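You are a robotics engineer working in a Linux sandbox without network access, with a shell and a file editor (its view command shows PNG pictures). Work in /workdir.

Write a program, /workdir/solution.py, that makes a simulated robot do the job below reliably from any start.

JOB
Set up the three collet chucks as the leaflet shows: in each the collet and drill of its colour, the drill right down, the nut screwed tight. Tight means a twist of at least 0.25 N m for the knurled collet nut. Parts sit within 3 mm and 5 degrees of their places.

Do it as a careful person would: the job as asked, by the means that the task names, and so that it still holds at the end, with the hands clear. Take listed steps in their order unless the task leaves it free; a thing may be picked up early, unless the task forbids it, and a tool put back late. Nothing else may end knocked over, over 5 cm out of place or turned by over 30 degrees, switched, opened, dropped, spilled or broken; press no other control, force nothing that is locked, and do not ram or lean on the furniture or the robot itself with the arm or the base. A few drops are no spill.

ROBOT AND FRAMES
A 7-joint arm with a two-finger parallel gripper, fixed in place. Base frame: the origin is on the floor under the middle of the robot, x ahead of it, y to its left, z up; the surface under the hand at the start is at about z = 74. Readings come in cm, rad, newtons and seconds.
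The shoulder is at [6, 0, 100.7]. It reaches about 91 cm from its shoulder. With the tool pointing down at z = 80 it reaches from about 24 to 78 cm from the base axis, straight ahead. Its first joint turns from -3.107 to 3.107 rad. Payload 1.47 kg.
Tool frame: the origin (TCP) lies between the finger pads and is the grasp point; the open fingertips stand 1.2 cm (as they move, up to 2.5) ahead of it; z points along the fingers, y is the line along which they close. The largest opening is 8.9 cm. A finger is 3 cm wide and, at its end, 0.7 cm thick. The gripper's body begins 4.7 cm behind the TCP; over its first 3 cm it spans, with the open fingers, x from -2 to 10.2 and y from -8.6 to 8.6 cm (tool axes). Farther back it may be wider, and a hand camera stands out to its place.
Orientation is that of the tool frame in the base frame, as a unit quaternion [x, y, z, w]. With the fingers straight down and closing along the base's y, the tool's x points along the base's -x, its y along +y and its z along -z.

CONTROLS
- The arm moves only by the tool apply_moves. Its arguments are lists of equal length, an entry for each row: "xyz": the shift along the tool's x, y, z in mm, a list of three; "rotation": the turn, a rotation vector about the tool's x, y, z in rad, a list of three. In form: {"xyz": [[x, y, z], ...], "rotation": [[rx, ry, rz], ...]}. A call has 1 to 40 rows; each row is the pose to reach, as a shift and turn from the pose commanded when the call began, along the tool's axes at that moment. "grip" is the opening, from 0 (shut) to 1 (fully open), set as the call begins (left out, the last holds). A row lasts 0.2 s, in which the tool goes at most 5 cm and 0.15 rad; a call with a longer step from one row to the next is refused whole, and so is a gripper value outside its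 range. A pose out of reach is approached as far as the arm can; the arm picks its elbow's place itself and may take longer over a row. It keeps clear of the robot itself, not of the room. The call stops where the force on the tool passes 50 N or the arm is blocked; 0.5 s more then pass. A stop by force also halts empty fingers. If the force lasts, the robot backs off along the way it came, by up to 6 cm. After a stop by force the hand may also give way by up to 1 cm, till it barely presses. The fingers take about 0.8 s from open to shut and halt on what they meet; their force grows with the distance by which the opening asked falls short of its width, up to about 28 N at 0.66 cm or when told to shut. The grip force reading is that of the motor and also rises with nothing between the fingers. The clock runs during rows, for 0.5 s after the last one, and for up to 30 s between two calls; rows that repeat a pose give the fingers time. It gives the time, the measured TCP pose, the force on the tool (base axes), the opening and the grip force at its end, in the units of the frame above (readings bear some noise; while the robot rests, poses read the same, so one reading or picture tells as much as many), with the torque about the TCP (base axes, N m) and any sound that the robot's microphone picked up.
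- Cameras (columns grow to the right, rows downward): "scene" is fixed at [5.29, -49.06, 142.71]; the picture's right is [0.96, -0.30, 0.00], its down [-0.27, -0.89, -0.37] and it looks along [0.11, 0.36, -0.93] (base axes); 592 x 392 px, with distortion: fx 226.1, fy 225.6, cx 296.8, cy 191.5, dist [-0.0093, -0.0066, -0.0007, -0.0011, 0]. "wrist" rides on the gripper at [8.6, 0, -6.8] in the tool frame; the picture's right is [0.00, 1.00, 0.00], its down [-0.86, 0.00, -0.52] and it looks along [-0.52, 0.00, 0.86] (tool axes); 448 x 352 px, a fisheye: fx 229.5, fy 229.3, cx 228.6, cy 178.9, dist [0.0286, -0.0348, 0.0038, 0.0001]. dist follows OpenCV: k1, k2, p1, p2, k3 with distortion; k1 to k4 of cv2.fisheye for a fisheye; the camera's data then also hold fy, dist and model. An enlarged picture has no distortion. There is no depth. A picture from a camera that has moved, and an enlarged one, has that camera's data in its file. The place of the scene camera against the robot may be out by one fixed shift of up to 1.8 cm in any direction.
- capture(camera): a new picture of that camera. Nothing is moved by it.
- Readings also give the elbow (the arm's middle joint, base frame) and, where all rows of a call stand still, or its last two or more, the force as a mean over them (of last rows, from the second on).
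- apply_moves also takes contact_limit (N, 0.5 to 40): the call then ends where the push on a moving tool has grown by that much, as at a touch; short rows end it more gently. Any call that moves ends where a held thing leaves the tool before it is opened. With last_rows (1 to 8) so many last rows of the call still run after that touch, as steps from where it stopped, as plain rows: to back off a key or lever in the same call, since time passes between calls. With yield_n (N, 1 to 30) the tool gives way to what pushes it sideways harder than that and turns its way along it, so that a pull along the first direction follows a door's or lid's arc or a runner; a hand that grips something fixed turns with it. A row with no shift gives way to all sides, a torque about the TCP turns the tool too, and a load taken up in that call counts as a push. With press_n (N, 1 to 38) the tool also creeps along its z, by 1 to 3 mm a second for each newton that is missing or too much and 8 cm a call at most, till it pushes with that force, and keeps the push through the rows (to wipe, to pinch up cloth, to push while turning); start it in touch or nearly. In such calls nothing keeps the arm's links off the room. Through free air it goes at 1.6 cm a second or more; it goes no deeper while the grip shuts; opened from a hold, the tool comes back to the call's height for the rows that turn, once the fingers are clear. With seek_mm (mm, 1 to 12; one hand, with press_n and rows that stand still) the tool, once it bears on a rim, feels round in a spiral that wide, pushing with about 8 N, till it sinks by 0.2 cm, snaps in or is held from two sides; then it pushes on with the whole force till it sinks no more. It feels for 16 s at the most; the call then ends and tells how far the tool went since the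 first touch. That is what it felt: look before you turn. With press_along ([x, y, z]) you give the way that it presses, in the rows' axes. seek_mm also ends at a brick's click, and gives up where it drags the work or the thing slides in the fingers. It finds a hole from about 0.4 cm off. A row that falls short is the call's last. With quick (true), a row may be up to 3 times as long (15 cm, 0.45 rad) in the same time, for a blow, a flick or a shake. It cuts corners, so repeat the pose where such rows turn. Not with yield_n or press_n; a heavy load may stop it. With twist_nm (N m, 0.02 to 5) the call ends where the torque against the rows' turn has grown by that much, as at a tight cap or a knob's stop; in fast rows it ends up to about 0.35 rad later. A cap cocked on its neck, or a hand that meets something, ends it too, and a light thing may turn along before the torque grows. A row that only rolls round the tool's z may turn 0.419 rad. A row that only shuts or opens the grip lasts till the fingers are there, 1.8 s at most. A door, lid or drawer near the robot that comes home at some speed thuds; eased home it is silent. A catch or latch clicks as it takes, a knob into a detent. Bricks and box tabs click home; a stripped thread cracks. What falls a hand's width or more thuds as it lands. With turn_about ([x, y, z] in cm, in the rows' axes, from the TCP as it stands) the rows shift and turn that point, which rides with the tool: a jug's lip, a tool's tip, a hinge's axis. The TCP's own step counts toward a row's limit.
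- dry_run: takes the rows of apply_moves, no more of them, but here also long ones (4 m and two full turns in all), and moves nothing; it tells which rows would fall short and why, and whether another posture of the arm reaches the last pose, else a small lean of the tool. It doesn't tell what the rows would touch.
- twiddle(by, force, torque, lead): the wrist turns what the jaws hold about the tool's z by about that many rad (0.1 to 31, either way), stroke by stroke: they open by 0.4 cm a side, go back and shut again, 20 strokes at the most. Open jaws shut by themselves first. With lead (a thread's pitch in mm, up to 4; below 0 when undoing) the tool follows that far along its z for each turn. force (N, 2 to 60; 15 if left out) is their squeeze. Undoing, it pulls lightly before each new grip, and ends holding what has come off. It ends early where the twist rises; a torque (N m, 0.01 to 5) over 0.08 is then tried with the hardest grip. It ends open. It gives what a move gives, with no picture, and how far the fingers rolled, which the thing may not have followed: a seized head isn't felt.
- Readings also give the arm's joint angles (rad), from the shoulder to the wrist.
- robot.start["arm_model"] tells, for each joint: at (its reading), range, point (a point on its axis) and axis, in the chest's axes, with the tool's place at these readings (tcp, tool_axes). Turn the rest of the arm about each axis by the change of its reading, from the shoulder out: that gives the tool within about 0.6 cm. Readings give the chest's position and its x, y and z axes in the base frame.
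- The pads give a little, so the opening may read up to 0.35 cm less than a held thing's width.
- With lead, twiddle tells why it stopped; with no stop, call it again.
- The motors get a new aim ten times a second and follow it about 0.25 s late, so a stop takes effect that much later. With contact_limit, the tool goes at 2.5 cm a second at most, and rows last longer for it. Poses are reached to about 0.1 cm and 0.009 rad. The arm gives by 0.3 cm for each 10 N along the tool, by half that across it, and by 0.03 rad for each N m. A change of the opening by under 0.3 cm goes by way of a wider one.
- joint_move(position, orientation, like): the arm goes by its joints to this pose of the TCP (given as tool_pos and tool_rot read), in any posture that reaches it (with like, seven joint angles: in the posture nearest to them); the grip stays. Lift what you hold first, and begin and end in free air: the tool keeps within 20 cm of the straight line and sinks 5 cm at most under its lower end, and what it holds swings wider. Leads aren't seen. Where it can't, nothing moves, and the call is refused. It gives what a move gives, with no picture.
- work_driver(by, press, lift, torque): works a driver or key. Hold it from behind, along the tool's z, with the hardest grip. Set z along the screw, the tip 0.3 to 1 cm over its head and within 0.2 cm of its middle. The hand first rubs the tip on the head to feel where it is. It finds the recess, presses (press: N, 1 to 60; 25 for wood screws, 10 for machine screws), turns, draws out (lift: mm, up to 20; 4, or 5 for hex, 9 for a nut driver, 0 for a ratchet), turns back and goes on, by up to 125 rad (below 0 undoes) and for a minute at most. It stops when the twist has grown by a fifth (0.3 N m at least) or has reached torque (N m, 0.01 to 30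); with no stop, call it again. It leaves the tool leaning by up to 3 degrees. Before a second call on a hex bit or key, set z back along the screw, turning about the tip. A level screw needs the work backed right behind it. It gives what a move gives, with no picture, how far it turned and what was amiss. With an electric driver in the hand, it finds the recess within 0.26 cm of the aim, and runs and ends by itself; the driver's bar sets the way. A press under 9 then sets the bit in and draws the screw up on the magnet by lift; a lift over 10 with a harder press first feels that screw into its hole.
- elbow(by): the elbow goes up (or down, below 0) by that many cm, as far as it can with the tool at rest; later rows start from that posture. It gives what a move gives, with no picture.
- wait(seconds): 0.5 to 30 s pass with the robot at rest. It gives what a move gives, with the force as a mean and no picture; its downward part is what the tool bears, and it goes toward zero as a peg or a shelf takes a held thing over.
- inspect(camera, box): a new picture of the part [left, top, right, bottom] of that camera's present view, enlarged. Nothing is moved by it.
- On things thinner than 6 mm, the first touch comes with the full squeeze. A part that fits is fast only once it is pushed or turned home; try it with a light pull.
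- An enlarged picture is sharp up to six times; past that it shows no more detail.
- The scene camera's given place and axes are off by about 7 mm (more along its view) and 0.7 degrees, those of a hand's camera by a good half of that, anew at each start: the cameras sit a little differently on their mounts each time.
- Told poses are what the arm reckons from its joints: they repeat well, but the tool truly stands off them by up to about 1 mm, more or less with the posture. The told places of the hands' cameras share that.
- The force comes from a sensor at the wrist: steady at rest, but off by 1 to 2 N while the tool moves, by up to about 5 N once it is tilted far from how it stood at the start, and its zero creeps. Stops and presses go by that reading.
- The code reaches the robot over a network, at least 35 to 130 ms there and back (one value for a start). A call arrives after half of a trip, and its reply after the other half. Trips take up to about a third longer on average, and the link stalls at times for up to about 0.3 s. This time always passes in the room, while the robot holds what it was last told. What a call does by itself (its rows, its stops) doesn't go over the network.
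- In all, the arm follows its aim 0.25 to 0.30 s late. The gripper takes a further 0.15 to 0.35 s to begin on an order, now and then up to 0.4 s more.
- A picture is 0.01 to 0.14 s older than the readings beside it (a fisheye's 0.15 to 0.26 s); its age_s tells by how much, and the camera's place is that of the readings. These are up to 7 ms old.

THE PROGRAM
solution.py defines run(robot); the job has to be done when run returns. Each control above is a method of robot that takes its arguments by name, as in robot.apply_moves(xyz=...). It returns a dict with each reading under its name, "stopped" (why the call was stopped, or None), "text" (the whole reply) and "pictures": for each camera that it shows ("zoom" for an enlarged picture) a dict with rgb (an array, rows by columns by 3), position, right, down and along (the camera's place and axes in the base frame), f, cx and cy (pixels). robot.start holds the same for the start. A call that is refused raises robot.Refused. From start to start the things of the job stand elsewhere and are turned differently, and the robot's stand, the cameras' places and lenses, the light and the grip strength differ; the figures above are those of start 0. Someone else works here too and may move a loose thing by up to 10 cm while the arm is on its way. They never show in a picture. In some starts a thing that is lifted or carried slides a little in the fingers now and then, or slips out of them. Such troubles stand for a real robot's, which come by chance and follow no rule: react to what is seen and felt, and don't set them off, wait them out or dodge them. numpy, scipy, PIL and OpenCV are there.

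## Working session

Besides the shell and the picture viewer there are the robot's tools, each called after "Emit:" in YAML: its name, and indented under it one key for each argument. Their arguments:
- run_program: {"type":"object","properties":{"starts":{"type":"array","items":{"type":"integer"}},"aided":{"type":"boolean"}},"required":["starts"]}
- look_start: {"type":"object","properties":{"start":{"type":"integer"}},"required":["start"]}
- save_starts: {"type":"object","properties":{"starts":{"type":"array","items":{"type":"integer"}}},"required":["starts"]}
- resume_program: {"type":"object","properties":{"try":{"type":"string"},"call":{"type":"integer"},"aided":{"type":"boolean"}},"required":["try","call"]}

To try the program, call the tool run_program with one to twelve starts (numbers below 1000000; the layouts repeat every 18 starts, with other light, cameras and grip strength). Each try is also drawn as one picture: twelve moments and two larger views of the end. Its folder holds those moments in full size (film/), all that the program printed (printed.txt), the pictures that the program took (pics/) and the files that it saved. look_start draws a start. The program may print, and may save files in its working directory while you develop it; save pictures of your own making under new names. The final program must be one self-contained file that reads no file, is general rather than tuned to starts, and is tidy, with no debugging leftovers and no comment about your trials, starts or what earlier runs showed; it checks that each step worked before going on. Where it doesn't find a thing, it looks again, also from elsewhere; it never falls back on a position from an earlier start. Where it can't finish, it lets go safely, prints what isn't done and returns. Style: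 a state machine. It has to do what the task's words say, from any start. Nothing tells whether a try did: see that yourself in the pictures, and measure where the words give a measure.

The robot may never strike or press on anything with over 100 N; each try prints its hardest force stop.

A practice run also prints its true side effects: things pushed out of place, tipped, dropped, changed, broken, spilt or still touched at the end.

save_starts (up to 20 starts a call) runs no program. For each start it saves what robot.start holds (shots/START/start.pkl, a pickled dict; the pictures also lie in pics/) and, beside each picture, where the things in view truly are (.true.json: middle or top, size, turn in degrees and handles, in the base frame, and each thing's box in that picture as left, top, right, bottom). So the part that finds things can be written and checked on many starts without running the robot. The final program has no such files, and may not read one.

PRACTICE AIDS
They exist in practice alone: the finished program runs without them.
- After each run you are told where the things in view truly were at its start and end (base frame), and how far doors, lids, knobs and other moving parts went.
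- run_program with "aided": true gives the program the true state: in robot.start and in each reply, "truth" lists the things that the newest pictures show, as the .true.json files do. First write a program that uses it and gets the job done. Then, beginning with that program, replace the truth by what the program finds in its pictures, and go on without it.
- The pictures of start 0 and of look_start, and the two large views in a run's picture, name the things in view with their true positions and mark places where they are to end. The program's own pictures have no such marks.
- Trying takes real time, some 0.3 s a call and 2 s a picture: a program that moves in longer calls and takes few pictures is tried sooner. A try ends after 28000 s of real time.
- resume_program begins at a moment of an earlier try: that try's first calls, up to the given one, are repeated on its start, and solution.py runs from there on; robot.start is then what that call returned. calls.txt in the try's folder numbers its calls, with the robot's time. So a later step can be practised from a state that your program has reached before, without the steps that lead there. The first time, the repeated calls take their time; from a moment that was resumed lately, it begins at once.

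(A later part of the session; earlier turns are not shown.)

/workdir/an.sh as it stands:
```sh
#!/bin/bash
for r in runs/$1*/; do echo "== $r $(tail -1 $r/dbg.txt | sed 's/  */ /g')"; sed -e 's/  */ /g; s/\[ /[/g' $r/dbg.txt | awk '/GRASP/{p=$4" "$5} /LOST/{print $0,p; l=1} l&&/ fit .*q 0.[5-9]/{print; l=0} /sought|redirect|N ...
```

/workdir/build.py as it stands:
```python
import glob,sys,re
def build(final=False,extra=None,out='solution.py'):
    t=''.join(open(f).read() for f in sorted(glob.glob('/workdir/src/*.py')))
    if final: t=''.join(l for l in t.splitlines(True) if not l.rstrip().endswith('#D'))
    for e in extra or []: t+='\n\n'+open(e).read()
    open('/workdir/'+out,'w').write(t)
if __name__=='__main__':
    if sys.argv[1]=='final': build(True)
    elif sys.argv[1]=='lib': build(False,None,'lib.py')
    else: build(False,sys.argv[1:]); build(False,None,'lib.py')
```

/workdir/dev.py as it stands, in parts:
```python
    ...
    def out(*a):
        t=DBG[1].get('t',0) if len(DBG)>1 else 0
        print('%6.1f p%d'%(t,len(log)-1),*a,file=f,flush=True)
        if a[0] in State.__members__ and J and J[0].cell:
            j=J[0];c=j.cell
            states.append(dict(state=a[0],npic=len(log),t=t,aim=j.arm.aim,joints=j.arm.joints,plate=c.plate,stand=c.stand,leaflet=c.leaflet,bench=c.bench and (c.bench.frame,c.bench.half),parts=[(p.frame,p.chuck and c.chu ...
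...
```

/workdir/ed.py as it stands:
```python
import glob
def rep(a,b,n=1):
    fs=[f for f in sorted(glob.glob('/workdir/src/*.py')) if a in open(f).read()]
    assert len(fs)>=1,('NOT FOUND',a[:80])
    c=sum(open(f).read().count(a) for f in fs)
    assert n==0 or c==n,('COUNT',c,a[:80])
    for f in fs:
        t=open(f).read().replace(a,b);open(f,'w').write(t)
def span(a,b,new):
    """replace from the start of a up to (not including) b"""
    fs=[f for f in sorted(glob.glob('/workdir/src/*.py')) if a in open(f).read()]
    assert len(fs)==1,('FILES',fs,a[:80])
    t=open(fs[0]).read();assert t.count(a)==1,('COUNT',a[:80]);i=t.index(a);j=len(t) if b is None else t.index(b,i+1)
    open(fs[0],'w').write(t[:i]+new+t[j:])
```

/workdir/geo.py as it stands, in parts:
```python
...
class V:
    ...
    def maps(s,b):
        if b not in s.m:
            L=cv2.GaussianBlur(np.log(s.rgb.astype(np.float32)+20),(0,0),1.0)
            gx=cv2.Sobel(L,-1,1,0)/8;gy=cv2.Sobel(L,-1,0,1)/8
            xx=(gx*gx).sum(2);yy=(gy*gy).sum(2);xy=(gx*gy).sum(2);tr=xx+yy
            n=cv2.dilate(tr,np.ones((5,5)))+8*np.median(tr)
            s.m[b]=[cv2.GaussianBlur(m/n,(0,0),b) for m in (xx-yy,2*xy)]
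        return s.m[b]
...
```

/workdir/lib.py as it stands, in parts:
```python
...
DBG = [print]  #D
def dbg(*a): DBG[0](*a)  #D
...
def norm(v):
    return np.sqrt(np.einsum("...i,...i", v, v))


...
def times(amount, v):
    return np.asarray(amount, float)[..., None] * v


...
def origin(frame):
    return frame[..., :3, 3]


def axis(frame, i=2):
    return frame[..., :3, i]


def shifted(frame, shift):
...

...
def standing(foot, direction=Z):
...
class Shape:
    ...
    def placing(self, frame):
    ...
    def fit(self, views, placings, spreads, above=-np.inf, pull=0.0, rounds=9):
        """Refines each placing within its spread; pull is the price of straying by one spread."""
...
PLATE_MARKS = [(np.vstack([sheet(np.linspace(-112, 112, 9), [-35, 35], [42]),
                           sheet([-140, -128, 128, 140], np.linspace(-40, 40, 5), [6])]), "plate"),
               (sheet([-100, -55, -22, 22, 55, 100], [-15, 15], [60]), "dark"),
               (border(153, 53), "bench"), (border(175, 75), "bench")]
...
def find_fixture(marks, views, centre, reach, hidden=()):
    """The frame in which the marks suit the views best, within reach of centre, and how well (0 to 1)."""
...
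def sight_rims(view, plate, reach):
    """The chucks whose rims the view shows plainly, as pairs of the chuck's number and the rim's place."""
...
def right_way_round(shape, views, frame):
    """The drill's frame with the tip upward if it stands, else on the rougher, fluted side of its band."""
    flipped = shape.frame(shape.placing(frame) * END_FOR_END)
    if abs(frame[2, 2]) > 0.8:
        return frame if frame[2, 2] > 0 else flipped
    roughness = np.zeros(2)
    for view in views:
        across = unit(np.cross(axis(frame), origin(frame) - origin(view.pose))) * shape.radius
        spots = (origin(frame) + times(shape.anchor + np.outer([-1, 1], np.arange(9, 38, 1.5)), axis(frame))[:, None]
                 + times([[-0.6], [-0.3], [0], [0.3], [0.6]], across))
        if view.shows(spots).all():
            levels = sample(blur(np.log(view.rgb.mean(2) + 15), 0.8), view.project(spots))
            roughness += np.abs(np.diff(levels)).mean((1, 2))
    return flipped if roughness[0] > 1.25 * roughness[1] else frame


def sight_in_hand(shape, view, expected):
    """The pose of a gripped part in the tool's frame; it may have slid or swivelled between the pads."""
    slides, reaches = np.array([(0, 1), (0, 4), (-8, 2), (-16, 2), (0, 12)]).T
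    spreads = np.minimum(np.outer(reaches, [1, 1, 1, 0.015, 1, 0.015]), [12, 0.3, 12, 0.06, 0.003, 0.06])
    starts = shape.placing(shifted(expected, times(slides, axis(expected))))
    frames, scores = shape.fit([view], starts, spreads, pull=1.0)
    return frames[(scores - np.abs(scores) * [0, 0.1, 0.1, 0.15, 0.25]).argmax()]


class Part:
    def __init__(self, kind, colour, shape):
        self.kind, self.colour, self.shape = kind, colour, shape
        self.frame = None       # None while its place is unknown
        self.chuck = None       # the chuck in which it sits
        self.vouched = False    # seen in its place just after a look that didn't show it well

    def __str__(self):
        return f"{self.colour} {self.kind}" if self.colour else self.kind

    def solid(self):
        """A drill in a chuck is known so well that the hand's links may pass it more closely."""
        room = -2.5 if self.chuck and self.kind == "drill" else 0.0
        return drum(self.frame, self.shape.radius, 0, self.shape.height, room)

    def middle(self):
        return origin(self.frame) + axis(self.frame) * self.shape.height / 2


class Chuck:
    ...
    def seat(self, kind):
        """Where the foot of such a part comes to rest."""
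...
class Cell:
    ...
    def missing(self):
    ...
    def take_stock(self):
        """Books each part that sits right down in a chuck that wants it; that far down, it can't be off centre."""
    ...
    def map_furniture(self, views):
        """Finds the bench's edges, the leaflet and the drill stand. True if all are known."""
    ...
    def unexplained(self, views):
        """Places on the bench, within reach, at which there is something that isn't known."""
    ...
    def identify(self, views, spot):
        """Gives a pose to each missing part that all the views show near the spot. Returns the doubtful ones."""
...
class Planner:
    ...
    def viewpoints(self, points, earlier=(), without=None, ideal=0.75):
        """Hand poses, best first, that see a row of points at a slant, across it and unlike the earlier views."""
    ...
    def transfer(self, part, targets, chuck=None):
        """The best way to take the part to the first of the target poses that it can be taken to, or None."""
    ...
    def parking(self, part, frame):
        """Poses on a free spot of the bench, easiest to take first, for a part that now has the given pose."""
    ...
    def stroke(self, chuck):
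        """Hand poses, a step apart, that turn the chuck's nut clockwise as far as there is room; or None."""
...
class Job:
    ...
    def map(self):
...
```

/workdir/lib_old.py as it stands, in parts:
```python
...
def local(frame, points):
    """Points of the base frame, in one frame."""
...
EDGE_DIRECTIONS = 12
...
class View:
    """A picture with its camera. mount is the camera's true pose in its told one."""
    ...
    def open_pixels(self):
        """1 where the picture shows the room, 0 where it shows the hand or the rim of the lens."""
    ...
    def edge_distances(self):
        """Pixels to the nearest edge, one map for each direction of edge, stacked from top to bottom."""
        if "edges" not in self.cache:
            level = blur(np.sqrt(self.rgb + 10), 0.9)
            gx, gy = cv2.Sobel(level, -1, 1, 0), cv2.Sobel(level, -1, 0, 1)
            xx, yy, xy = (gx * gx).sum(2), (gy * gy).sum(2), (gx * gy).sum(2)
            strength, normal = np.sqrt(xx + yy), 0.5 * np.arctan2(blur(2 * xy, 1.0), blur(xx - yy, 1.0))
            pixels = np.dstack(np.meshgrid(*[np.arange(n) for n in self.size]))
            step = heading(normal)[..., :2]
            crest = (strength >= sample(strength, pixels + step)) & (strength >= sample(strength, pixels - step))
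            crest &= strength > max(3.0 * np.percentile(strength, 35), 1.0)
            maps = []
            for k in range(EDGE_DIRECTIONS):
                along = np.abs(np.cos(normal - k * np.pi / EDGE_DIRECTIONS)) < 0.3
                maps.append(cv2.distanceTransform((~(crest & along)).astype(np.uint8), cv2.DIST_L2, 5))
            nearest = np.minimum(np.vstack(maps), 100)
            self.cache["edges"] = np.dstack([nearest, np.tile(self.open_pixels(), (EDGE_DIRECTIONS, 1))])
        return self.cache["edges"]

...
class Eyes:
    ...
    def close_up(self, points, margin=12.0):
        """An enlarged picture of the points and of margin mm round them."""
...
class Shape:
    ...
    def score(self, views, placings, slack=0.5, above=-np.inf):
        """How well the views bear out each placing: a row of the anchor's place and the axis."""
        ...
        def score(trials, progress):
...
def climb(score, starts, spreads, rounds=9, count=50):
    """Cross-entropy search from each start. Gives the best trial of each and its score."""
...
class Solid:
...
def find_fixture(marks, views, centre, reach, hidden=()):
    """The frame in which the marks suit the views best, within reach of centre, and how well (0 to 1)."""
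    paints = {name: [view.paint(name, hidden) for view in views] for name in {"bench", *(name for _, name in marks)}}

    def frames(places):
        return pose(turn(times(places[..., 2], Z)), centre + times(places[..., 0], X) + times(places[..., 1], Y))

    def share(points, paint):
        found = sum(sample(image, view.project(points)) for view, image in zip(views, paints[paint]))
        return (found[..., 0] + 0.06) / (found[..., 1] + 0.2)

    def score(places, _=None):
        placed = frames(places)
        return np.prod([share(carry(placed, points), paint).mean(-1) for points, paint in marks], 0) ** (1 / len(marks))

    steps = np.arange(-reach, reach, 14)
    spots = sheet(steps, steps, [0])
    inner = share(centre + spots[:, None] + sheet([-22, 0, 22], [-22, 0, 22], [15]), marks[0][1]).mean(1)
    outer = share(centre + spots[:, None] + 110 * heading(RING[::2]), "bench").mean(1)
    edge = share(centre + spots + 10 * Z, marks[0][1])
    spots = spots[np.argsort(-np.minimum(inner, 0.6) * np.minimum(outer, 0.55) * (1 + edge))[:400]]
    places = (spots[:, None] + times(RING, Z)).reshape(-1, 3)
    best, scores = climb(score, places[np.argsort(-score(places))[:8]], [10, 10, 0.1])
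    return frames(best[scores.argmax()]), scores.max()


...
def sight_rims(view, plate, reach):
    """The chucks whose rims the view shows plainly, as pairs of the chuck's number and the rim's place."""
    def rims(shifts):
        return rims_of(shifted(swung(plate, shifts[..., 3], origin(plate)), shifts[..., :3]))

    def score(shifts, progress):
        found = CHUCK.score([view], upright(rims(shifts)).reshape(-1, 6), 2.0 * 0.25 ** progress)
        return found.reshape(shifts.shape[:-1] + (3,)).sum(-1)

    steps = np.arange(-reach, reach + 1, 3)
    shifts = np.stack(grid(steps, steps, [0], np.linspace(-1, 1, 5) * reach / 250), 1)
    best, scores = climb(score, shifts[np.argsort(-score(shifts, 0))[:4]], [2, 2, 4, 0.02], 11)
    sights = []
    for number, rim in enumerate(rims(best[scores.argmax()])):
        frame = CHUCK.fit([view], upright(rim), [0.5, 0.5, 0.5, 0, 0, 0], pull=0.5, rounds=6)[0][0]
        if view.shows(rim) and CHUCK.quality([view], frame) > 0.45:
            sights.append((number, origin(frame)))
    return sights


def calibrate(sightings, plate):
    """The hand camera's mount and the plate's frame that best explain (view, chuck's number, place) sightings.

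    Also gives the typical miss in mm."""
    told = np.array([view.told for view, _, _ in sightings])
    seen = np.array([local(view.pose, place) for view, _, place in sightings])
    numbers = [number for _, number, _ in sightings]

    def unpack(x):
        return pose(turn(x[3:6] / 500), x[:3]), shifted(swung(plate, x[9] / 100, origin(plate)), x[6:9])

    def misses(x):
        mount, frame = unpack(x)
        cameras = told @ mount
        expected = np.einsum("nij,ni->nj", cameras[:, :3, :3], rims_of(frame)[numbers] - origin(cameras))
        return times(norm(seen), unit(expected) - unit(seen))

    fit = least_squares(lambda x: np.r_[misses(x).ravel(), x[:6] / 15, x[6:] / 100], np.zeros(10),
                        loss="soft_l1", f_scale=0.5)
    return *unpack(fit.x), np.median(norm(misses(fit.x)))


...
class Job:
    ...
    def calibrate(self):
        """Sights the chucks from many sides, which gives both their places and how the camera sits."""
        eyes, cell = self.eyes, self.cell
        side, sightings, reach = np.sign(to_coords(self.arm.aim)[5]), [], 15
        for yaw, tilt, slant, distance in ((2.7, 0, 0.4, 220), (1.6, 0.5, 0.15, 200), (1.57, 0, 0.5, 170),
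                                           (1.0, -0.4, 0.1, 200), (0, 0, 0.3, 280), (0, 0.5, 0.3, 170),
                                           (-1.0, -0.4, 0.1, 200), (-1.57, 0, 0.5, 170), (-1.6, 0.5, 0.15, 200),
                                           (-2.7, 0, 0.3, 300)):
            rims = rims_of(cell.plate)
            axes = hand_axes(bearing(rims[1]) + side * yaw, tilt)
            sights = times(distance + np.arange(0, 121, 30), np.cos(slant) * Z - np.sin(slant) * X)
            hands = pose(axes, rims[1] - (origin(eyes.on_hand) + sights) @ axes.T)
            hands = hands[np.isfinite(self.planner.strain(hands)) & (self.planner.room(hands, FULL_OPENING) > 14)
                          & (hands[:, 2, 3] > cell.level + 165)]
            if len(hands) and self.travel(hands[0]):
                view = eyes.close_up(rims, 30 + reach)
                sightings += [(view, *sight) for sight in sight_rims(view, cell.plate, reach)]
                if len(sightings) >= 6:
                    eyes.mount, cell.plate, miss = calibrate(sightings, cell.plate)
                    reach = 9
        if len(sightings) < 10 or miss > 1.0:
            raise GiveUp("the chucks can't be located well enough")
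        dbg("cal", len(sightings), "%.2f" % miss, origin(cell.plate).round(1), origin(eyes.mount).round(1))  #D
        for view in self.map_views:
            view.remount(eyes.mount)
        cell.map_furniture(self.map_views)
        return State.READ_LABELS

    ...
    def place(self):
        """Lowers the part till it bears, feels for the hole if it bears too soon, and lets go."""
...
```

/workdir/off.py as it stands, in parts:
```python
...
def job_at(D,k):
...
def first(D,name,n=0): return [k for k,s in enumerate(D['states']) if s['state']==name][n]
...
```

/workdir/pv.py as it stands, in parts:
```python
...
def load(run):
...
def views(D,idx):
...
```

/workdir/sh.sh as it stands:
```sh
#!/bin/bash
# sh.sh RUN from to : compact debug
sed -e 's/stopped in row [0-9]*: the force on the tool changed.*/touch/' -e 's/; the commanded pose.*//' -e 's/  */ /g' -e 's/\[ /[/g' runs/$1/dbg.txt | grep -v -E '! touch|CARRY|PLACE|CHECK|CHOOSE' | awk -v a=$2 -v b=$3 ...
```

```bash
cd /workdir && python3 - <<'E'
from ed import *
span('''    slides, reaches = np.array([(0, 1)''','''

class Part:''','''    slides, reaches, handicaps = np.array([(0, 1, 0), (0, 4, 0.2), (-15, 4, 0.5)]).T
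    spreads = np.outer(reaches, [1, 0, 1, 0.015, 0, 0.015]) + [0, 0.3, 0, 0, 0.003, 0]
    starts = shape.placing(shifted(expected, times(slides, axis(expected))))
    frames, scores = shape.fit([view], starts, spreads, pull=1.0)
    return frames[(scores - handicaps * np.abs(scores)).argmax()]
''')
rep('roughness[0] > 1.25 * roughness[1]','roughness[0] > 2 * roughness[1]')
E
python3 build.py dev.py; OMP_NUM_THREADS=1 python3 t34.py '027*' '029*' '031*' '040*'; cat > t37.py <<'E'
# re-run identify on every logged examine, old vs new
from off import *
import off,lib_old,glob,sys,re
from multiprocessing import Pool
lib.DBG[0]=lib_old.DBG[0]=lambda *a:None
def one(r):
    D=load(r[5:]);out=[];n=0
    ex=[(float(l.split()[0]),int(l.split()[1][1:]),np.array(re.search(r'\[(.*)\]',l)[1].split(),float)) for l in open(r+'/dbg.txt') if ' examine ' in l]
    for k,s in enumerate(D['states']):
        if s['state']!='SURVEY': continue
        nxt=D['states'][k+1];c=job_at(D,k).cell
        for p,(f,_),(g,_) in zip(c.parts,s['parts'],nxt['parts']):
            if f is not None and (g is None or norm(origin(f-g))>6): p.frame=None
        miss=c.missing()
        for t,p,spot in ex:
            if s['npic']-1<=p<nxt['npic']-1 and c.missing():
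                e=[q for _,q,_ in ex if q>p]+[nxt['npic']-1]
                for d in c.identify(views(D,range(p+1,min(p+2,min(e))+1)),spot): pass
                c.take_stock()
        for p in miss:
            n+=1;G=[g for q,(g,_) in zip(c.parts,nxt['parts']) if g is not None and str(q)==str(p)]
            if p.frame is None:
                if G: out.append(f"{r[5:]} t{s['t']:.0f} {p} not found")
            elif not any(norm(origin(p.frame-g))<4 and axis(g)@axis(p.frame)>.99 for g in G): out.append(f"{r[5:]} t{s['t']:.0f} {p} new {origin(p.frame).round()} {axis(p.frame).round(1)} old {[origin(g).round().tolist() for g in G]}")
    return n,out
R=Pool(6).map(one,sorted(sum([glob.glob('runs/'+a) for a in sys.argv[1:]],[])))
print(sum(r[0] for r in R));print('\n'.join(sum([r[1] for r in R],[])))
E
OMP_NUM_THREADS=1 timeout 550 python3 t37.py '027*' '029*' '031*' '040*'
```

```text
328
029_start37 p75 part4 old [-4. -1. -4.] 0.13 new [  2.  -1. -22.] 0.74
029_start37 p76 part4 old [ 5.  0. -9.] 0.77 new [ 6.  0. -5.] 0.74
029_start37 p77 part4 old [-6.  1.  2.] 0.59 new [-3.  1.  1.] 0.59
029_start37 p78 part4 old [ 1.  0. -5.] 0.82 new [ 1.  0. -1.] 0.81
029_start44 p59 part3 old [-2.  0. -3.] 0.81 new [-0.  0. -2.] 0.79
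029_start44 p63 part4 old [ 3. -0. -3.] 0.69 new [ 0. -0.  1.] 0.66
031_start52 p106 part6 old [-6. -0.  3.] 0.84 new [-2. -0.  1.] 0.80
366
040_start61 t247 yellow drill new [ 210. -254.  746.] [ 0.7 -0.7  0. ] old []
040_start64 t55 red collet not found
040_start64 t55 red drill new [ 697. -485.  747.] [-0.  0.  1.] old [[707.0, -489.0, 731.0]]
040_start64 t55 nut new [693.  83. 760.] [ 0.8 -0.5  0.4] old [[721.0, -55.0, 741.0], [706.0, 141.0, 741.0], [832.0, 29.0, 741.0]]
```

```bash
cd /workdir && ./sh.sh 040_start64 100 150 110 | grep "fit \|confirm"; python3 - <<'E'
from off import *
D=load('040_start64');c=job_at(D,first(D,'SURVEY')).cell
lib.DBG[0]=lambda *a:print(*a) if 'drill' not in a[1] and float(a[-2][2:])>0.4 else None
for p,spot in((15,[684,-437,806]),(21,[721,-69,744]),(23,[490,-38,774]),(25,[710,141,744]),(27,[840,26,744]),(29,[701,63,762])):
    print(p,[str(d) for d in c.identify(views(D,[p+1,p+2]),np.array(spot,float))])
E
```

```text
 104.6 p23 fit nut [720.7 -55.3 741. ] [-0. 0. 1.] q 0.90 True
 112.1 p25 fit blue collet [491.3 -38.9 740.2] [-0.01 0. 1. ] q 0.86 True
 120.4 p27 fit nut [705.8 140.7 741. ] [0. 0. 1.] q 0.90 True
 120.4 p27 fit nut [693.1 58.6 764. ] [0.82 0.57 -0. ] q 0.01 True
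 129.7 p29 fit nut [832.2 29.3 741. ] [-0. 0. 1.] q 0.83 True
 139.2 p31 fit red collet [704.3 62.9 741. ] [0. 0. 1.] q 0.87 True
 148.2 p33 fit yellow collet [574.1 257. 741. ] [-0. -0. 1.] q 0.79 True
15 []
  fit nut [720.7 -55.4 741. ] [0. 0. 1.] q 0.90 True
21 []
  fit blue collet [491.5 -38.8 740.2] [-0.01  0.    1.  ] q 0.86 True
23 []
  fit nut [705.8 140.7 741. ] [ 0. -0.  1.] q 0.90 True
  fit nut [693.3  82.7 759.9] [ 0.79 -0.51  0.35] q 0.51 True
25 ['nut']
27 []
29 []
```

Emit:
run_program:
  starts: [72,73,74,75,76,77,78,79,80,81,82,100]

```text
start 72: the program ran to its end; ended at 1289 s after 501 calls; force stops 0; side effects: none; picture: runs/041_start72/film.png
truly, at the start (base frame, cm): red-banded collet middle [36.6, -42.4, 76.0], turned 51.0 degrees; red-banded drill middle [7.9, -71.7, 79.3], turned -116.0 degrees; yellow-banded collet middle [50.7, -38.7, 76.0], turned 19.0 degrees; yellow-banded drill middle [12.8, -61.9, 79.9], turned -116.0 degrees; blue-banded collet middle [34.4, -47.5, 76.0], turned -54.0 degrees; blue-banded drill middle [10.3, -66.8, 80.4], turned -116.0 degrees; knurled collet nut middle [46.9, -61.2, 75.4], turned 89.0 degrees; knurled collet nut middle [51.3, -48.7, 75.4], turned 22.0 degrees; knurled collet nut middle [64.5, -35.3, 75.4], turned -102.0 degrees
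truly, at the end (base frame, cm): red-banded drill middle [38.7, -54.6, 85.9], turned -93.0 degrees; yellow-banded collet middle [33.2, -60.1, 83.2], turned 0.0 degrees; yellow-banded drill middle [33.2, -60.1, 86.5], turned -88.0 degrees; blue-banded collet middle [27.7, -65.6, 83.2], turned 91.0 degrees; blue-banded drill middle [27.7, -65.7, 87.0], turned -104.0 degrees; knurled collet nut middle [38.7, -54.6, 84.3], turned 57.0 degrees; knurled collet nut middle [33.2, -60.1, 84.3], turned -11.0 degrees; knurled collet nut middle [27.7, -65.6, 84.3], turned -161.0 degrees; drill stand middle [10.4, -66.8, 75.6], turned -117.0 degrees
The blue collet isn't in the fingers; looking for it again.
The blue drill isn't in the fingers; looking for it again.
All three chucks are set up and tight.

start 73: the program ran to its end; ended at 1235 s after 476 calls; force stops 0; side effects: none; picture: runs/041_start73/film.png
truly, at the start (base frame, cm): red-banded collet middle [56.0, 13.5, 76.0], turned -154.0 degrees; red-banded drill middle [59.5, -49.4, 79.3], turned -55.0 degrees; yellow-banded collet middle [64.4, 16.1, 76.0], turned -160.0 degrees; yellow-banded drill middle [53.2, -40.4, 79.9], turned -55.0 degrees; blue-banded collet middle [59.4, 0.8, 76.0], turned -96.0 degrees; blue-banded drill middle [56.3, -44.9, 80.4], turned -55.0 degrees; knurled collet nut middle [73.2, -0.5, 75.4], turned -140.0 degrees; knurled collet nut middle [73.2, 8.7, 75.4], turned 16.0 degrees; knurled collet nut middle [63.5, 24.6, 75.4], turned -116.0 degrees
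truly, at the end (base frame, cm): red-banded drill middle [61.0, -11.2, 85.9], turned -21.0 degrees; yellow-banded drill middle [61.0, -19.0, 86.5], turned -35.0 degrees; blue-banded collet middle [61.0, -26.8, 83.2], turned -118.0 degrees; blue-banded drill middle [61.0, -26.8, 87.0], turned -35.0 degrees; knurled collet nut middle [61.0, -11.2, 84.3], turned -165.0 degrees; knurled collet nut middle [61.0, -19.0, 84.3], turned -32.0 degrees; knurled collet nut middle [61.0, -26.8, 84.3], turned 164.0 degrees; drill stand middle [56.2, -44.9, 75.6], turned -54.0 degrees
The yellow collet isn't in the fingers; looking for it again.
All three chucks are set up and tight.

start 74: the program ran to its end; ended at 1223 s after 448 calls; force stops 0; side effects: none; picture: runs/041_start74/film.png
truly, at the start (base frame, cm): red-banded collet middle [39.3, -18.7, 76.0], turned -141.0 degrees; red-banded drill middle [14.8, -81.6, 79.3], turned -106.0 degrees; yellow-banded collet middle [56.2, -23.2, 76.0], turned 65.0 degrees; yellow-banded drill middle [17.8, -71.0, 79.9], turned -106.0 degrees; blue-banded collet middle [25.1, -28.9, 76.0], turned -133.0 degrees; blue-banded drill middle [16.3, -76.3, 80.4], turned -106.0 degrees; knurled collet nut middle [47.9, -37.7, 75.4], turned -165.0 degrees; knurled collet nut middle [54.6, -30.9, 75.4], turned 103.0 degrees; knurled collet nut middle [70.0, -24.8, 75.4], turned 77.0 degrees
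truly, at the end (base frame, cm): red-banded drill middle [38.7, -47.6, 85.9], turned -70.0 degrees; yellow-banded collet middle [33.2, -53.0, 83.2], turned 25.0 degrees; yellow-banded drill middle [33.2, -53.0, 86.5], turned -85.0 degrees; blue-banded collet middle [27.7, -58.5, 83.2], turned -149.0 degrees; blue-banded drill middle [27.7, -58.5, 87.0], turned -89.0 degrees; knurled collet nut middle [38.7, -47.5, 84.3], turned 165.0 degrees; knurled collet nut middle [33.2, -53.0, 84.3], turned 60.0 degrees; knurled collet nut middle [27.7, -58.5, 84.3], turned 12.0 degrees; leaflet middle [45.9, -73.8, 87.3], turned -136.0 degrees
The nut isn't in the fingers; looking for it again.
All three chucks are set up and tight.

start 75: the program ran to its end; ended at 1140 s after 436 calls; force stops 0; side effects: none; picture: runs/041_start75/film.png
truly, at the start (base frame, cm): red-banded collet middle [64.1, 3.6, 76.0], turned 69.0 degrees; red-banded drill middle [47.9, -54.8, 79.3], turned -104.0 degrees; yellow-banded collet middle [48.7, 9.4, 76.0], turned 47.0 degrees; yellow-banded drill middle [50.6, -44.1, 79.9], turned -104.0 degrees; blue-banded collet middle [52.9, -4.0, 76.0], turned -112.0 degrees; blue-banded drill middle [49.2, -49.4, 80.4], turned -104.0 degrees; knurled collet nut middle [68.9, -2.2, 75.4], turned -100.0 degrees; knurled collet nut middle [76.9, 6.6, 75.4], turned 80.0 degrees; knurled collet nut middle [77.0, 18.1, 75.4], turned -126.0 degrees
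truly, at the end (base frame, cm): red-banded drill middle [61.0, -11.2, 85.9], turned -64.0 degrees; yellow-banded collet middle [61.0, -19.0, 83.2], turned 17.0 degrees; yellow-banded drill middle [61.0, -19.0, 86.5], turned -86.0 degrees; blue-banded collet middle [61.0, -26.8, 83.2], turned -135.0 degrees; blue-banded drill middle [61.0, -26.8, 87.0], turned -77.0 degrees; knurled collet nut middle [61.0, -11.2, 84.3], turned -137.0 degrees; knurled collet nut middle [61.0, -19.0, 84.3], turned 41.0 degrees; knurled collet nut middle [61.0, -26.8, 84.3], turned 174.0 degrees; drill stand middle [49.2, -49.3, 75.6], turned -104.0 degrees
All three chucks are set up and tight.

start 76: the program ran to its end; ended at 1245 s after 470 calls; force stops 0; side effects: none; picture: runs/041_start76/film.png
truly, at the start (base frame, cm): red-banded collet middle [29.8, -38.8, 76.0], turned -71.0 degrees; red-banded drill middle [-2.4, -79.2, 79.3], turned -149.0 degrees; yellow-banded collet middle [48.2, -28.1, 76.0], turned -139.0 degrees; yellow-banded drill middle [7.0, -73.6, 79.9], turned -149.0 degrees; blue-banded collet middle [35.8, -34.7, 76.0], turned 125.0 degrees; blue-banded drill middle [2.3, -76.4, 80.4], turned -149.0 degrees; knurled collet nut middle [45.4, -35.7, 75.4], turned -87.0 degrees; knurled collet nut middle [53.7, -42.4, 75.4], turned -99.0 degrees; knurled collet nut middle [59.1, -26.7, 75.4], turned -155.0 degrees
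truly, at the end (base frame, cm): red-banded drill middle [35.2, -51.1, 85.9], turned -90.0 degrees; yellow-banded drill middle [29.7, -56.5, 86.5], turned -133.0 degrees; blue-banded collet middle [24.2, -62.1, 83.2], turned 91.0 degrees; blue-banded drill middle [24.2, -62.1, 87.0], turned -122.0 degrees; knurled collet nut middle [35.2, -51.1, 84.3], turned -137.0 degrees; knurled collet nut middle [29.7, -56.6, 84.3], turned -153.0 degrees; knurled collet nut middle [24.2, -62.1, 84.3], turned 132.0 degrees
All three chucks are set up and tight.

start 77: the program ran to its end; ended at 1182 s after 430 calls; force stops 0; side effects: none; picture: runs/041_start77/film.png
truly, at the start (base frame, cm): red-banded collet middle [42.4, -39.0, 76.0], turned 139.0 degrees; red-banded drill middle [1.8, -73.1, 79.3], turned -109.0 degrees; yellow-banded collet middle [67.3, -27.1, 76.0], turned -105.0 degrees; yellow-banded drill middle [5.3, -62.7, 79.9], turned -109.0 degrees; blue-banded collet middle [43.7, -30.6, 76.0], turned 52.0 degrees; blue-banded drill middle [3.6, -67.9, 80.4], turned -109.0 degrees; knurled collet nut middle [45.8, -45.1, 75.4], turned -54.0 degrees; knurled collet nut middle [55.0, -37.1, 75.4], turned -121.0 degrees; knurled collet nut middle [70.9, -40.9, 75.4], turned -79.0 degrees
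truly, at the end (base frame, cm): red-banded drill middle [35.2, -51.1, 85.9], turned -75.0 degrees; yellow-banded collet middle [29.7, -56.6, 83.2], turned -145.0 degrees; yellow-banded drill middle [29.7, -56.6, 86.5], turned -93.0 degrees; blue-banded collet middle [24.2, -62.1, 83.2], turned 19.0 degrees; blue-banded drill middle [24.2, -62.1, 87.0], turned -92.0 degrees; knurled collet nut middle [35.2, -51.1, 84.3], turned -87.0 degrees; knurled collet nut middle [29.7, -56.6, 84.3], turned -171.0 degrees; knurled collet nut middle [24.2, -62.1, 84.3], turned -142.0 degrees; drill stand middle [3.8, -67.9, 75.6], turned -108.0 degrees
All three chucks are set up and tight.

start 78: the program ran to its end; ended at 1142 s after 400 calls; force stops 0; side effects: none; picture: runs/041_start78/film.png
truly, at the start (base frame, cm): red-banded collet middle [52.7, -28.1, 76.0], turned -60.0 degrees; red-banded drill middle [11.2, -71.3, 79.3], turned -121.0 degrees; yellow-banded collet middle [49.8, -23.7, 76.0], turned -91.0 degrees; yellow-banded drill middle [16.9, -61.9, 79.9], turned -121.0 degrees; blue-banded collet middle [54.6, -35.8, 76.0], turned 60.0 degrees; blue-banded drill middle [14.0, -66.6, 80.4], turned -121.0 degrees; knurled collet nut middle [50.4, -43.7, 75.4], turned 67.0 degrees; knurled collet nut middle [61.1, -39.4, 75.4], turned -114.0 degrees; knurled collet nut middle [72.3, -36.9, 75.4], turned -133.0 degrees
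truly, at the end (base frame, cm): red-banded drill middle [42.3, -51.0, 85.9], turned -92.0 degrees; yellow-banded drill middle [36.8, -56.6, 86.5], turned -110.0 degrees; blue-banded collet middle [31.2, -62.0, 83.2], turned 26.0 degrees; blue-banded drill middle [31.3, -62.0, 87.0], turned -114.0 degrees; knurled collet nut middle [42.3, -51.1, 84.3], turned 41.0 degrees; knurled collet nut middle [36.8, -56.6, 84.3], turned -159.0 degrees; knurled collet nut middle [31.3, -62.1, 84.3], turned 175.0 degrees; drill stand middle [14.0, -66.7, 75.6], turned -121.0 degrees
All three chucks are set up and tight.

start 79: the program did not end by itself; ended at 51 s after 43 calls; force stops 0; side effects: none; picture: runs/041_start79/film.png
truly, at the start (base frame, cm): red-banded collet middle [51.8, 24.6, 76.0], turned 120.0 degrees; red-banded drill middle [56.7, -31.5, 79.3], turned -94.0 degrees; yellow-banded collet middle [47.5, 29.9, 76.0], turned -47.0 degrees; yellow-banded drill middle [57.5, -20.6, 79.9], turned -94.0 degrees; blue-banded collet middle [53.2, 18.4, 76.0], turned -56.0 degrees; blue-banded drill middle [57.1, -26.1, 80.4], turned -94.0 degrees; knurled collet nut middle [71.3, 3.7, 75.4], turned -45.0 degrees; knurled collet nut middle [69.7, 26.9, 75.4], turned 89.0 degrees; knurled collet nut middle [79.9, 34.4, 75.4], turned -79.0 degrees; drill stand middle [57.1, -26.1, 75.6], turned -94.0 degrees
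truly, at the end (base frame, cm): red-banded collet middle [51.8, 24.6, 76.0], turned 120.0 degrees; red-banded drill middle [56.7, -31.5, 79.3], turned -94.0 degrees; yellow-banded collet middle [47.5, 29.9, 76.0], turned -47.0 degrees; yellow-banded drill middle [57.5, -20.6, 79.9], turned -94.0 degrees; blue-banded collet middle [53.2, 18.4, 76.0], turned -56.0 degrees; blue-banded drill middle [57.1, -26.1, 80.4], turned -94.0 degrees; knurled collet nut middle [71.3, 3.7, 75.4], turned -45.0 degrees; knurled collet nut middle [69.7, 26.9, 75.4], turned 89.0 degrees; knurled collet nut middle [79.9, 34.4, 75.4], turned -79.0 degrees; leaflet middle [91.1, 6.8, 87.3], turned -91.0 degrees; drill stand middle [57.1, -26.1, 75.6], turned -94.0 degrees

start 80: the program ran to its end; ended at 1472 s after 612 calls; force stops 0; side effects: none; picture: runs/041_start80/film.png
truly, at the start (base frame, cm): red-banded collet middle [61.4, 23.2, 76.0], turned 13.0 degrees; red-banded drill middle [72.9, -39.8, 79.3], turned -61.0 degrees; yellow-banded collet middle [43.9, 13.4, 76.0], turned -125.0 degrees; yellow-banded drill middle [67.5, -30.2, 79.9], turned -61.0 degrees; blue-banded collet middle [51.3, 4.5, 76.0], turned -142.0 degrees; blue-banded drill middle [70.2, -35.0, 80.4], turned -61.0 degrees; knurled collet nut middle [65.2, 10.2, 75.4], turned 88.0 degrees; knurled collet nut middle [78.5, 9.3, 75.4], turned -105.0 degrees; knurled collet nut middle [70.8, 19.1, 75.4], turned 118.0 degrees
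truly, at the end (base frame, cm): red-banded drill middle [61.0, -1.3, 85.9], turned -21.0 degrees; yellow-banded drill middle [61.0, -9.0, 86.5], turned -45.0 degrees; blue-banded collet middle [61.0, -16.8, 83.2], turned -134.0 degrees; blue-banded drill middle [61.0, -16.8, 87.0], turned -50.0 degrees; knurled collet nut middle [61.0, -1.2, 84.3], turned 60.0 degrees; knurled collet nut middle [61.0, -9.0, 84.3], turned -153.0 degrees; knurled collet nut middle [61.0, -16.8, 84.3], turned 59.0 degrees
The red collet isn't in the fingers; looking for it again.
The yellow collet isn't in the fingers; looking for it again.
The blue collet isn't in the fingers; looking for it again.
All three chucks are set up and tight.

start 81: the program ran to its end; ended at 1253 s after 482 calls; force stops 0; side effects: none; picture: runs/041_start81/film.png
truly, at the start (base frame, cm): red-banded collet middle [48.1, 13.9, 76.0], turned -173.0 degrees; red-banded drill middle [53.1, -56.5, 79.3], turned -79.0 degrees; yellow-banded collet middle [60.7, 25.4, 76.0], turned -79.0 degrees; yellow-banded drill middle [51.0, -45.6, 79.9], turned -79.0 degrees; blue-banded collet middle [52.7, 1.4, 76.0], turned 18.0 degrees; blue-banded drill middle [52.0, -51.1, 80.4], turned -79.0 degrees; knurled collet nut middle [66.8, 3.2, 75.4], turned 34.0 degrees; knurled collet nut middle [77.8, 10.1, 75.4], turned 143.0 degrees; knurled collet nut middle [83.4, 20.0, 75.4], turned 174.0 degrees
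truly, at the end (base frame, cm): red-banded drill middle [61.0, -11.3, 85.9], turned -37.0 degrees; yellow-banded collet middle [61.0, -19.0, 83.2], turned -114.0 degrees; yellow-banded drill middle [61.0, -19.0, 86.5], turned -58.0 degrees; blue-banded collet middle [61.0, -26.8, 83.2], turned -12.0 degrees; blue-banded drill middle [61.0, -26.8, 87.0], turned -53.0 degrees; knurled collet nut middle [61.0, -11.2, 84.3], turned -2.0 degrees; knurled collet nut middle [61.0, -19.0, 84.3], turned 79.0 degrees; knurled collet nut middle [61.0, -26.8, 84.3], turned 130.0 degrees; leaflet middle [79.1, -28.2, 87.3], turned -102.0 degrees; drill stand middle [52.0, -51.0, 75.6], turned -79.0 degrees
All three chucks are set up and tight.

start 82: the program ran to its end; ended at 1150 s after 429 calls; force stops 0; side effects: none; picture: runs/041_start82/film.png
truly, at the start (base frame, cm): red-banded collet middle [70.4, 6.1, 76.0], turned -42.0 degrees; red-banded drill middle [69.4, -48.7, 79.3], turned -77.0 degrees; yellow-banded collet middle [57.5, 25.6, 76.0], turned -89.0 degrees; yellow-banded drill middle [67.0, -38.0, 79.9], turned -77.0 degrees; blue-banded collet middle [49.1, -4.0, 76.0], turned 127.0 degrees; blue-banded drill middle [68.2, -43.4, 80.4], turned -77.0 degrees; knurled collet nut middle [72.1, -5.7, 75.4], turned 99.0 degrees; knurled collet nut middle [83.2, 2.7, 75.4], turned -90.0 degrees; knurled collet nut middle [70.6, 13.9, 75.4], turned -72.0 degrees
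truly, at the end (base frame, cm): red-banded drill middle [61.0, -11.2, 85.9], turned -35.0 degrees; yellow-banded drill middle [61.0, -19.0, 86.5], turned -71.0 degrees; blue-banded collet middle [61.0, -26.8, 83.2], turned 106.0 degrees; blue-banded drill middle [60.9, -26.8, 87.0], turned -65.0 degrees; knurled collet nut middle [61.0, -11.2, 84.3], turned 71.0 degrees; knurled collet nut middle [61.0, -19.0, 84.3], turned -169.0 degrees; knurled collet nut middle [61.0, -26.8, 84.3], turned -135.0 degrees; drill stand middle [68.0, -43.3, 75.6], turned -77.0 degrees
All three chucks are set up and tight.

start 100: the program ran to its end; ended at 1429 s after 596 calls; force stops 0; side effects: none; picture: runs/041_start100/film.png
truly, at the start (base frame, cm): red-banded collet middle [70.4, 6.1, 76.0], turned -42.0 degrees; red-banded drill middle [69.4, -48.7, 79.3], turned -77.0 degrees; yellow-banded collet middle [57.5, 25.6, 76.0], turned -89.0 degrees; yellow-banded drill middle [67.0, -38.0, 79.9], turned -77.0 degrees; blue-banded collet middle [49.1, -4.0, 76.0], turned 127.0 degrees; blue-banded drill middle [68.2, -43.4, 80.4], turned -77.0 degrees; knurled collet nut middle [72.1, -5.7, 75.4], turned 99.0 degrees; knurled collet nut middle [83.2, 2.7, 75.4], turned -90.0 degrees; knurled collet nut middle [70.6, 13.9, 75.4], turned -72.0 degrees
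truly, at the end (base frame, cm): red-banded drill middle [61.0, -11.2, 85.9], turned -99.0 degrees; yellow-banded collet middle [61.0, -19.1, 83.2], turned -132.0 degrees; yellow-banded drill middle [61.0, -19.1, 86.5], turned 159.0 degrees; blue-banded collet middle [61.0, -26.9, 83.2], turned 103.0 degrees; blue-banded drill middle [61.0, -26.9, 87.0], turned 163.0 degrees; knurled collet nut middle [61.0, -11.2, 84.3], turned 74.0 degrees; knurled collet nut middle [61.0, -19.0, 84.3], turned -147.0 degrees; knurled collet nut middle [61.0, -26.8, 84.3], turned -123.0 degrees; drill stand middle [68.2, -43.3, 75.6], turned -77.0 degrees
The yellow drill isn't in the fingers; looking for it again.
The blue drill isn't in the fingers; looking for it again.
All three chucks are set up and tight.
```

```bash
cd /workdir; ls -la runs/041_start79 | head -12; cat runs/041_start79/printed.txt | tail; tail -5 runs/041_start79/dbg.txt; tail -6 runs/041_start79/calls.txt; for r in 040_start60 041_start78; do tail -1 runs/$r/dbg.txt; awk '{printf "%s%.1f ", substr($4,1,1), $2-p; p=$2} NR==24{exit}' runs/$r/calls.txt; echo; tail -14 runs/$r/calls.txt | awk '{printf "%s%.1f ", substr($4,1,1), $2-p; p=$2}'; echo; done; free -g | head -2; nproc; uptime; ps aux --sort=-%cpu | head -5 | cut -c1-160
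```

```text
total 1424
drwxr-xr-x   4 agent agent    4096 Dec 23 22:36 .
drwxr-xr-x 135 agent agent    4096 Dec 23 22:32 ..
-rw-r--r--   1 agent agent     764 Jan  1  1970 calls.txt
-rw-r--r--   1 agent agent     255 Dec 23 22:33 dbg.txt
drwxr-xr-x   2 agent agent    4096 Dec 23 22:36 film
-rw-r--r--   1 agent agent 1323017 Jan  1  1970 film.png
drwxr-xr-x   2 agent agent    4096 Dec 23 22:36 pics
-rw-r--r--   1 agent agent       0 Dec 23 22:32 printed.txt
-rw-r--r--   1 agent agent  103222 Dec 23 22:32 solution.py
  11.2 p5 leaflet [816.  67. 740.] -1.59 0.87
  11.2 p5 stand [ 568. -268.  740.] -1.64 0.74
  11.2 p5 CALIBRATE 
  50.4 p15 cal 30 0.20 [610.5   9.4 740.7] [2.5 3.1 5.1]
  50.4 p15 leaflet [816.  69. 741.] -1.58 0.91
38 45.4 s apply_moves
39 46.4 s wait
40 46.5 s inspect
41 49.4 s apply_moves
42 50.4 s wait
43 50.5 s inspect
1031.4 p85 real 735 cpu 74
w1.1 c0.1 c0.1 c0.2 j4.1 w1.1 c0.1 a1.5 w1.1 c0.1 a2.4 w1.1 c0.1 a5.3 w1.1 i0.1 a3.1 w1.1 i0.1 a3.4 w1.1 i0.1 a1.9 w1.1 
a1011.6 a1.2 a3.0 a1.8 a1.2 a0.8 a0.8 a0.9 a0.8 a1.7 a2.0 a2.0 a2.5 j1.1 
1142.0 p53 real 1065 cpu 78
w1.1 c0.1 c0.1 c0.2 j2.0 w1.1 c0.1 a1.4 w1.2 c0.0 a2.1 w1.1 c0.1 a4.8 w1.1 i0.1 a3.8 w1.1 i0.1 a1.9 w1.1 i0.1 a3.4 w1.1 
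a1119.4 a2.0 a2.8 a1.4 a3.1 a2.1 a1.0 a1.1 a1.0 a1.0 a1.8 a2.0 a1.4 a1.9 
               total        used        free      shared  buff/cache   available
Mem:               3           0           3           0           0           3
2
 22:54:26 up  8:54,  0 users,  load average: 0.25, 2.50, 6.49
USER       PID %CPU %MEM    VSZ   RSS TTY      STAT START   TIME COMMAND
root      9587  1.1  0.0      0     0 ?        I    22:36   0:12 [kdamond.0]
root         1  0.8  0.3  67708 15092 ?        S<Ll 14:00   4:33 /process_api --firecracker-init --addr 0.0.0.0:2024 --max-ws-buffer-size 32768 --block-local-co
root     22312  0.3  0.0      0     0 ?        I    22:41   0:02 [kworker/0:1-events]
```

```bash
cd /workdir && cat > t38.py <<'E'
from off import *
import tracemalloc,resource
lib.DBG[0]=lambda *a:None
print('base rss',resource.getrusage(0).ru_maxrss//1024)
D=load('040_start61');print({l['pic']['rgb'].shape for l in D['log'][:18]})
tracemalloc.start()
def T(n,f):
    tracemalloc.reset_peak();a=tracemalloc.get_traced_memory()[0];t=time.process_time();r=f();b,p=tracemalloc.get_traced_memory();print(f"{n}: peak {(p-a)>>20} kept {(b-a)>>20} MB {time.process_time()-t:.1f}s");return r
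j=job_at(D,first(D,'SURVEY'));c=j.cell
V=views(D,[1,2]);T('plate',lambda:find_fixture(PLATE_MARKS,V,np.array([60,0,740.]),900))
V=views(D,[3,4,5]);T('map',lambda:c.map_furniture(V))
v=views(D,[8])[0];T('open',v.open_pixels);T('edges',v.edge_distances);T('rims',lambda:sight_rims(v,c.plate,15))
V=views(D,[16,17]);T('identify',lambda:c.identify(V,origin(c.stand)+65*Z))
V=views(D,[18,19,20,21]);T('unexpl',lambda:c.unexplained(V))
T('viewpoints',lambda:j.planner.viewpoints(origin(c.stand)[None]))
for n in (0,3):
    j=job_at(D,first(D,'CHOOSE',n));p=j.cell.parts[n];ch=j.cell.chucks[0];T('transfer',lambda:j.planner.transfer(p,[standing(ch.seat(p.kind))],ch))
k=first(D,'SURVEY',2)+1;j=job_at(D,k);p=j.cell.parts[4];ch=j.cell.chucks[1];T('thorough',lambda:j.planner.transfer(p,[standing(ch.seat(p.kind))],ch))
j=job_at(D,first(D,'TIGHTEN'));T('stroke',lambda:j.planner.stroke(j.cell.chucks[0]))
D=load('031_start500058');j=job_at(D,first(D,'CHOOSE',6));ch=j.cell.chucks[0]
for p in j.cell.parts[6:]: T('nut',lambda:j.planner.transfer(p,[standing(ch.seat(p.kind))],ch) or j.planner.transfer(p,j.planner.parking(p,p.frame)))
E
OMP_NUM_THREADS=1 python3 t38.py
```

```text
base rss 91
{(448, 448, 3), (352, 448, 3), (392, 592, 3)}
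plate: peak 54 kept 10 MB 0.7s
map: peak 92 kept 13 MB 1.4s
open: peak 24 kept 1 MB 0.0s
edges: peak 64 kept 18 MB 0.1s
rims: peak 12 kept 0 MB 0.2s
identify: peak 94 kept 54 MB 4.8s
unexpl: peak 30 kept 8 MB 0.2s
viewpoints: peak 1 kept 0 MB 0.0s
transfer: peak 20 kept 0 MB 1.3s
transfer: peak 19 kept 0 MB 1.7s
thorough: peak 50 kept 0 MB 3.1s
stroke: peak 23 kept 2 MB 2.3s
nut: peak 59 kept 0 MB 142.2s
nut: peak 39 kept 1 MB 2.7s
nut: peak 38 kept 1 MB 10.4s
```

```bash
cd /workdir && python3 - <<'E'
from ed import *
span('''    """The hand camera's mount and the plate's frame that best explain''','''    def unpack(x):''','''    """The hand camera's mount and the plate's frame that best explain the sightings, and the typical miss in mm.

    A sighting is the camera's told pose, a chuck's number and its rim's place in the camera's axes."""
    told, numbers, seen = map(np.array, zip(*sightings))

''')
rep('''                sightings += [(view, *sight) for sight in sight_rims(view, cell.plate, reach)]
''','''                sightings += sight_rims(view, cell.plate, reach)
''')
rep('''                view = eyes.close_up(rims, 30 + reach)
                sightings += sight_rims(view, cell.plate, reach)
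''','''                sightings += sight_rims(eyes.close_up(rims, 30 + reach), cell.plate, reach)
''')
rep('''    """The chucks whose rims the view shows plainly, as pairs of the chuck's number and the rim's place."""''',
    '''    """A sighting, as calibrate takes it, of each chuck whose rim the view shows plainly."""''')
rep('''            sights.append((number, origin(frame)))
''','''            sights.append((view.told, number, local(view.pose, origin(frame))))
''')
rep('''    best, scores = climb(score, places[np.argsort(-score(places))[:8]], [10, 10, 0.1])
''','''    scores = np.concatenate([score(batch) for batch in np.array_split(places, 12)])
    best, scores = climb(score, places[np.argsort(-scores)[:8]], [10, 10, 0.1])
''')
span('''            maps = []
''','''        return self.cache["edges"]''','''            maps = np.tile(self.open_pixels()[..., None], (EDGE_DIRECTIONS, 1, 1, 2))
            for k in range(EDGE_DIRECTIONS):
                along = np.abs(np.cos(normal - k * np.pi / EDGE_DIRECTIONS)) < 0.3
                nearest = cv2.distanceTransform((~(crest & along)).astype(np.uint8), cv2.DIST_L2, 5)
                maps[k, ..., 0] = np.minimum(nearest, 100)
            self.cache["edges"] = maps.reshape(-1, self.size[0], 2)
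''')
E
python3 build.py dev.py; head -17 t38.py > t39.py; cat >> t39.py <<'E'
tracemalloc.stop()
import lib_old
l=D['log'][8];a=lib_old.View(l['pic'],l['hand'],l['w'],D['M'],D['tone']).edge_distances();print('edges same',np.array_equal(a,v.edge_distances()),a.dtype,v.edge_distances().dtype)
S=sum([sight_rims(views(D,[i])[0],c.plate,9) for i in range(6,16)],[]);m,p,miss=calibrate(S,c.plate);print(len(S),origin(m),origin(D['M']),origin(p),origin(c.plate),miss)
E
OMP_NUM_THREADS=1 python3 t39.py; ./an.sh 041 | cut -c1-90 | grep -v "q 0.0[0-9] \|fit \|^==.*start7[34589]"
```

```text
base rss 91
{(448, 448, 3), (352, 448, 3), (392, 592, 3)}
plate: peak 34 kept 11 MB 0.6s
map: peak 33 kept 13 MB 1.1s
open: peak 24 kept 1 MB 0.0s
edges: peak 46 kept 18 MB 0.1s
rims: peak 12 kept 0 MB 0.3s
identify: peak 94 kept 54 MB 6.1s
unexpl: peak 30 kept 8 MB 0.2s
viewpoints: peak 1 kept 0 MB 0.0s
transfer: peak 20 kept 0 MB 1.4s
transfer: peak 19 kept 0 MB 1.5s
edges same True float32 float32
30 [ 0.58 -0.62  4.28] [ 0.54 -0.61  4.31] [609.97   9.44 740.52] [609.96   9.43 740.52] 0.18108099017156334
== runs/041_start100/ 1428.8 p107 real 1258 cpu 95
 514.2 p67 LOST 0.0 [-5. -2. 236.] yellow drill
 638.1 p83 LOST 0.0 [164. -8. 172.] blue drill
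 785.4 p100 sought [-0.1 0.6 0.7] [-0.3 0.9 0.3] 45.2 nut 
== runs/041_start72/ 1288.5 p82 real 1153 cpu 95
 301.9 p36 LOST 0.0 [31. -103. 106.] blue collet
 544.5 p58 LOST 0.0 [72. -1. 245.] blue drill
 273.9 p35 LOST 0.0 [-224. -15. 107.] yellow collet
 363.6 p42 inhand [-0.3 0.1 -0.3] [-0.001 -0. -0.002] q 0.38 red drill
 946.4 p56 LOST 0.0 [-343. -112. 85.] nut 
== runs/041_start76/ 1245.2 p74 real 1131 cpu 90
 515.2 p58 sought [3.4 1. -1. ] [0. -0.7 0. ] 8.2 red drill
== runs/041_start77/ 1181.6 p62 real 1123 cpu 85
== runs/041_start80/ 1472.2 p126 real 1277 cpu 110
 341.7 p51 LOST 0.0 [-77. -95. 131.] red collet
 518.4 p72 LOST 0.0 [-66. -130. 107.] yellow collet
 614.4 p89 LOST 0.0 [77. -81. 156.] blue collet
 762.9 p107 sought [0.4 -0.4 -2.2] [-0.4 2.2 4.7] 25.2 blue collet
== runs/041_start81/ 1252.5 p60 real 1157 cpu 76
== runs/041_start82/ 1149.6 p60 real 1067 cpu 71
 384.1 p44 sought [2.5 3.3 -1. ] [0.2 -0.1 0.6] 7.9 red drill
```

```bash
cd /workdir && python3 build.py final && cp solution.py final_v2.py && rm -rf src_v5 && cp -r src src_v5 && awk 'length>120' solution.py | wc -l && grep -c "dbg\|DBG" solution.py; python3 -c "import solution" && md5sum solution.py
(setsid nohup bash -c 'for i in $(seq 1 400); do echo $(free -m | awk "NR==2{print \$7}") $(ps -eo rss --sort=-rss | sed -n 2p); sleep 4; done' > mem.txt 2>&1 &)
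```

```text
0
0
6a69cffe6291bd000a830392a61aedab  solution.py
```

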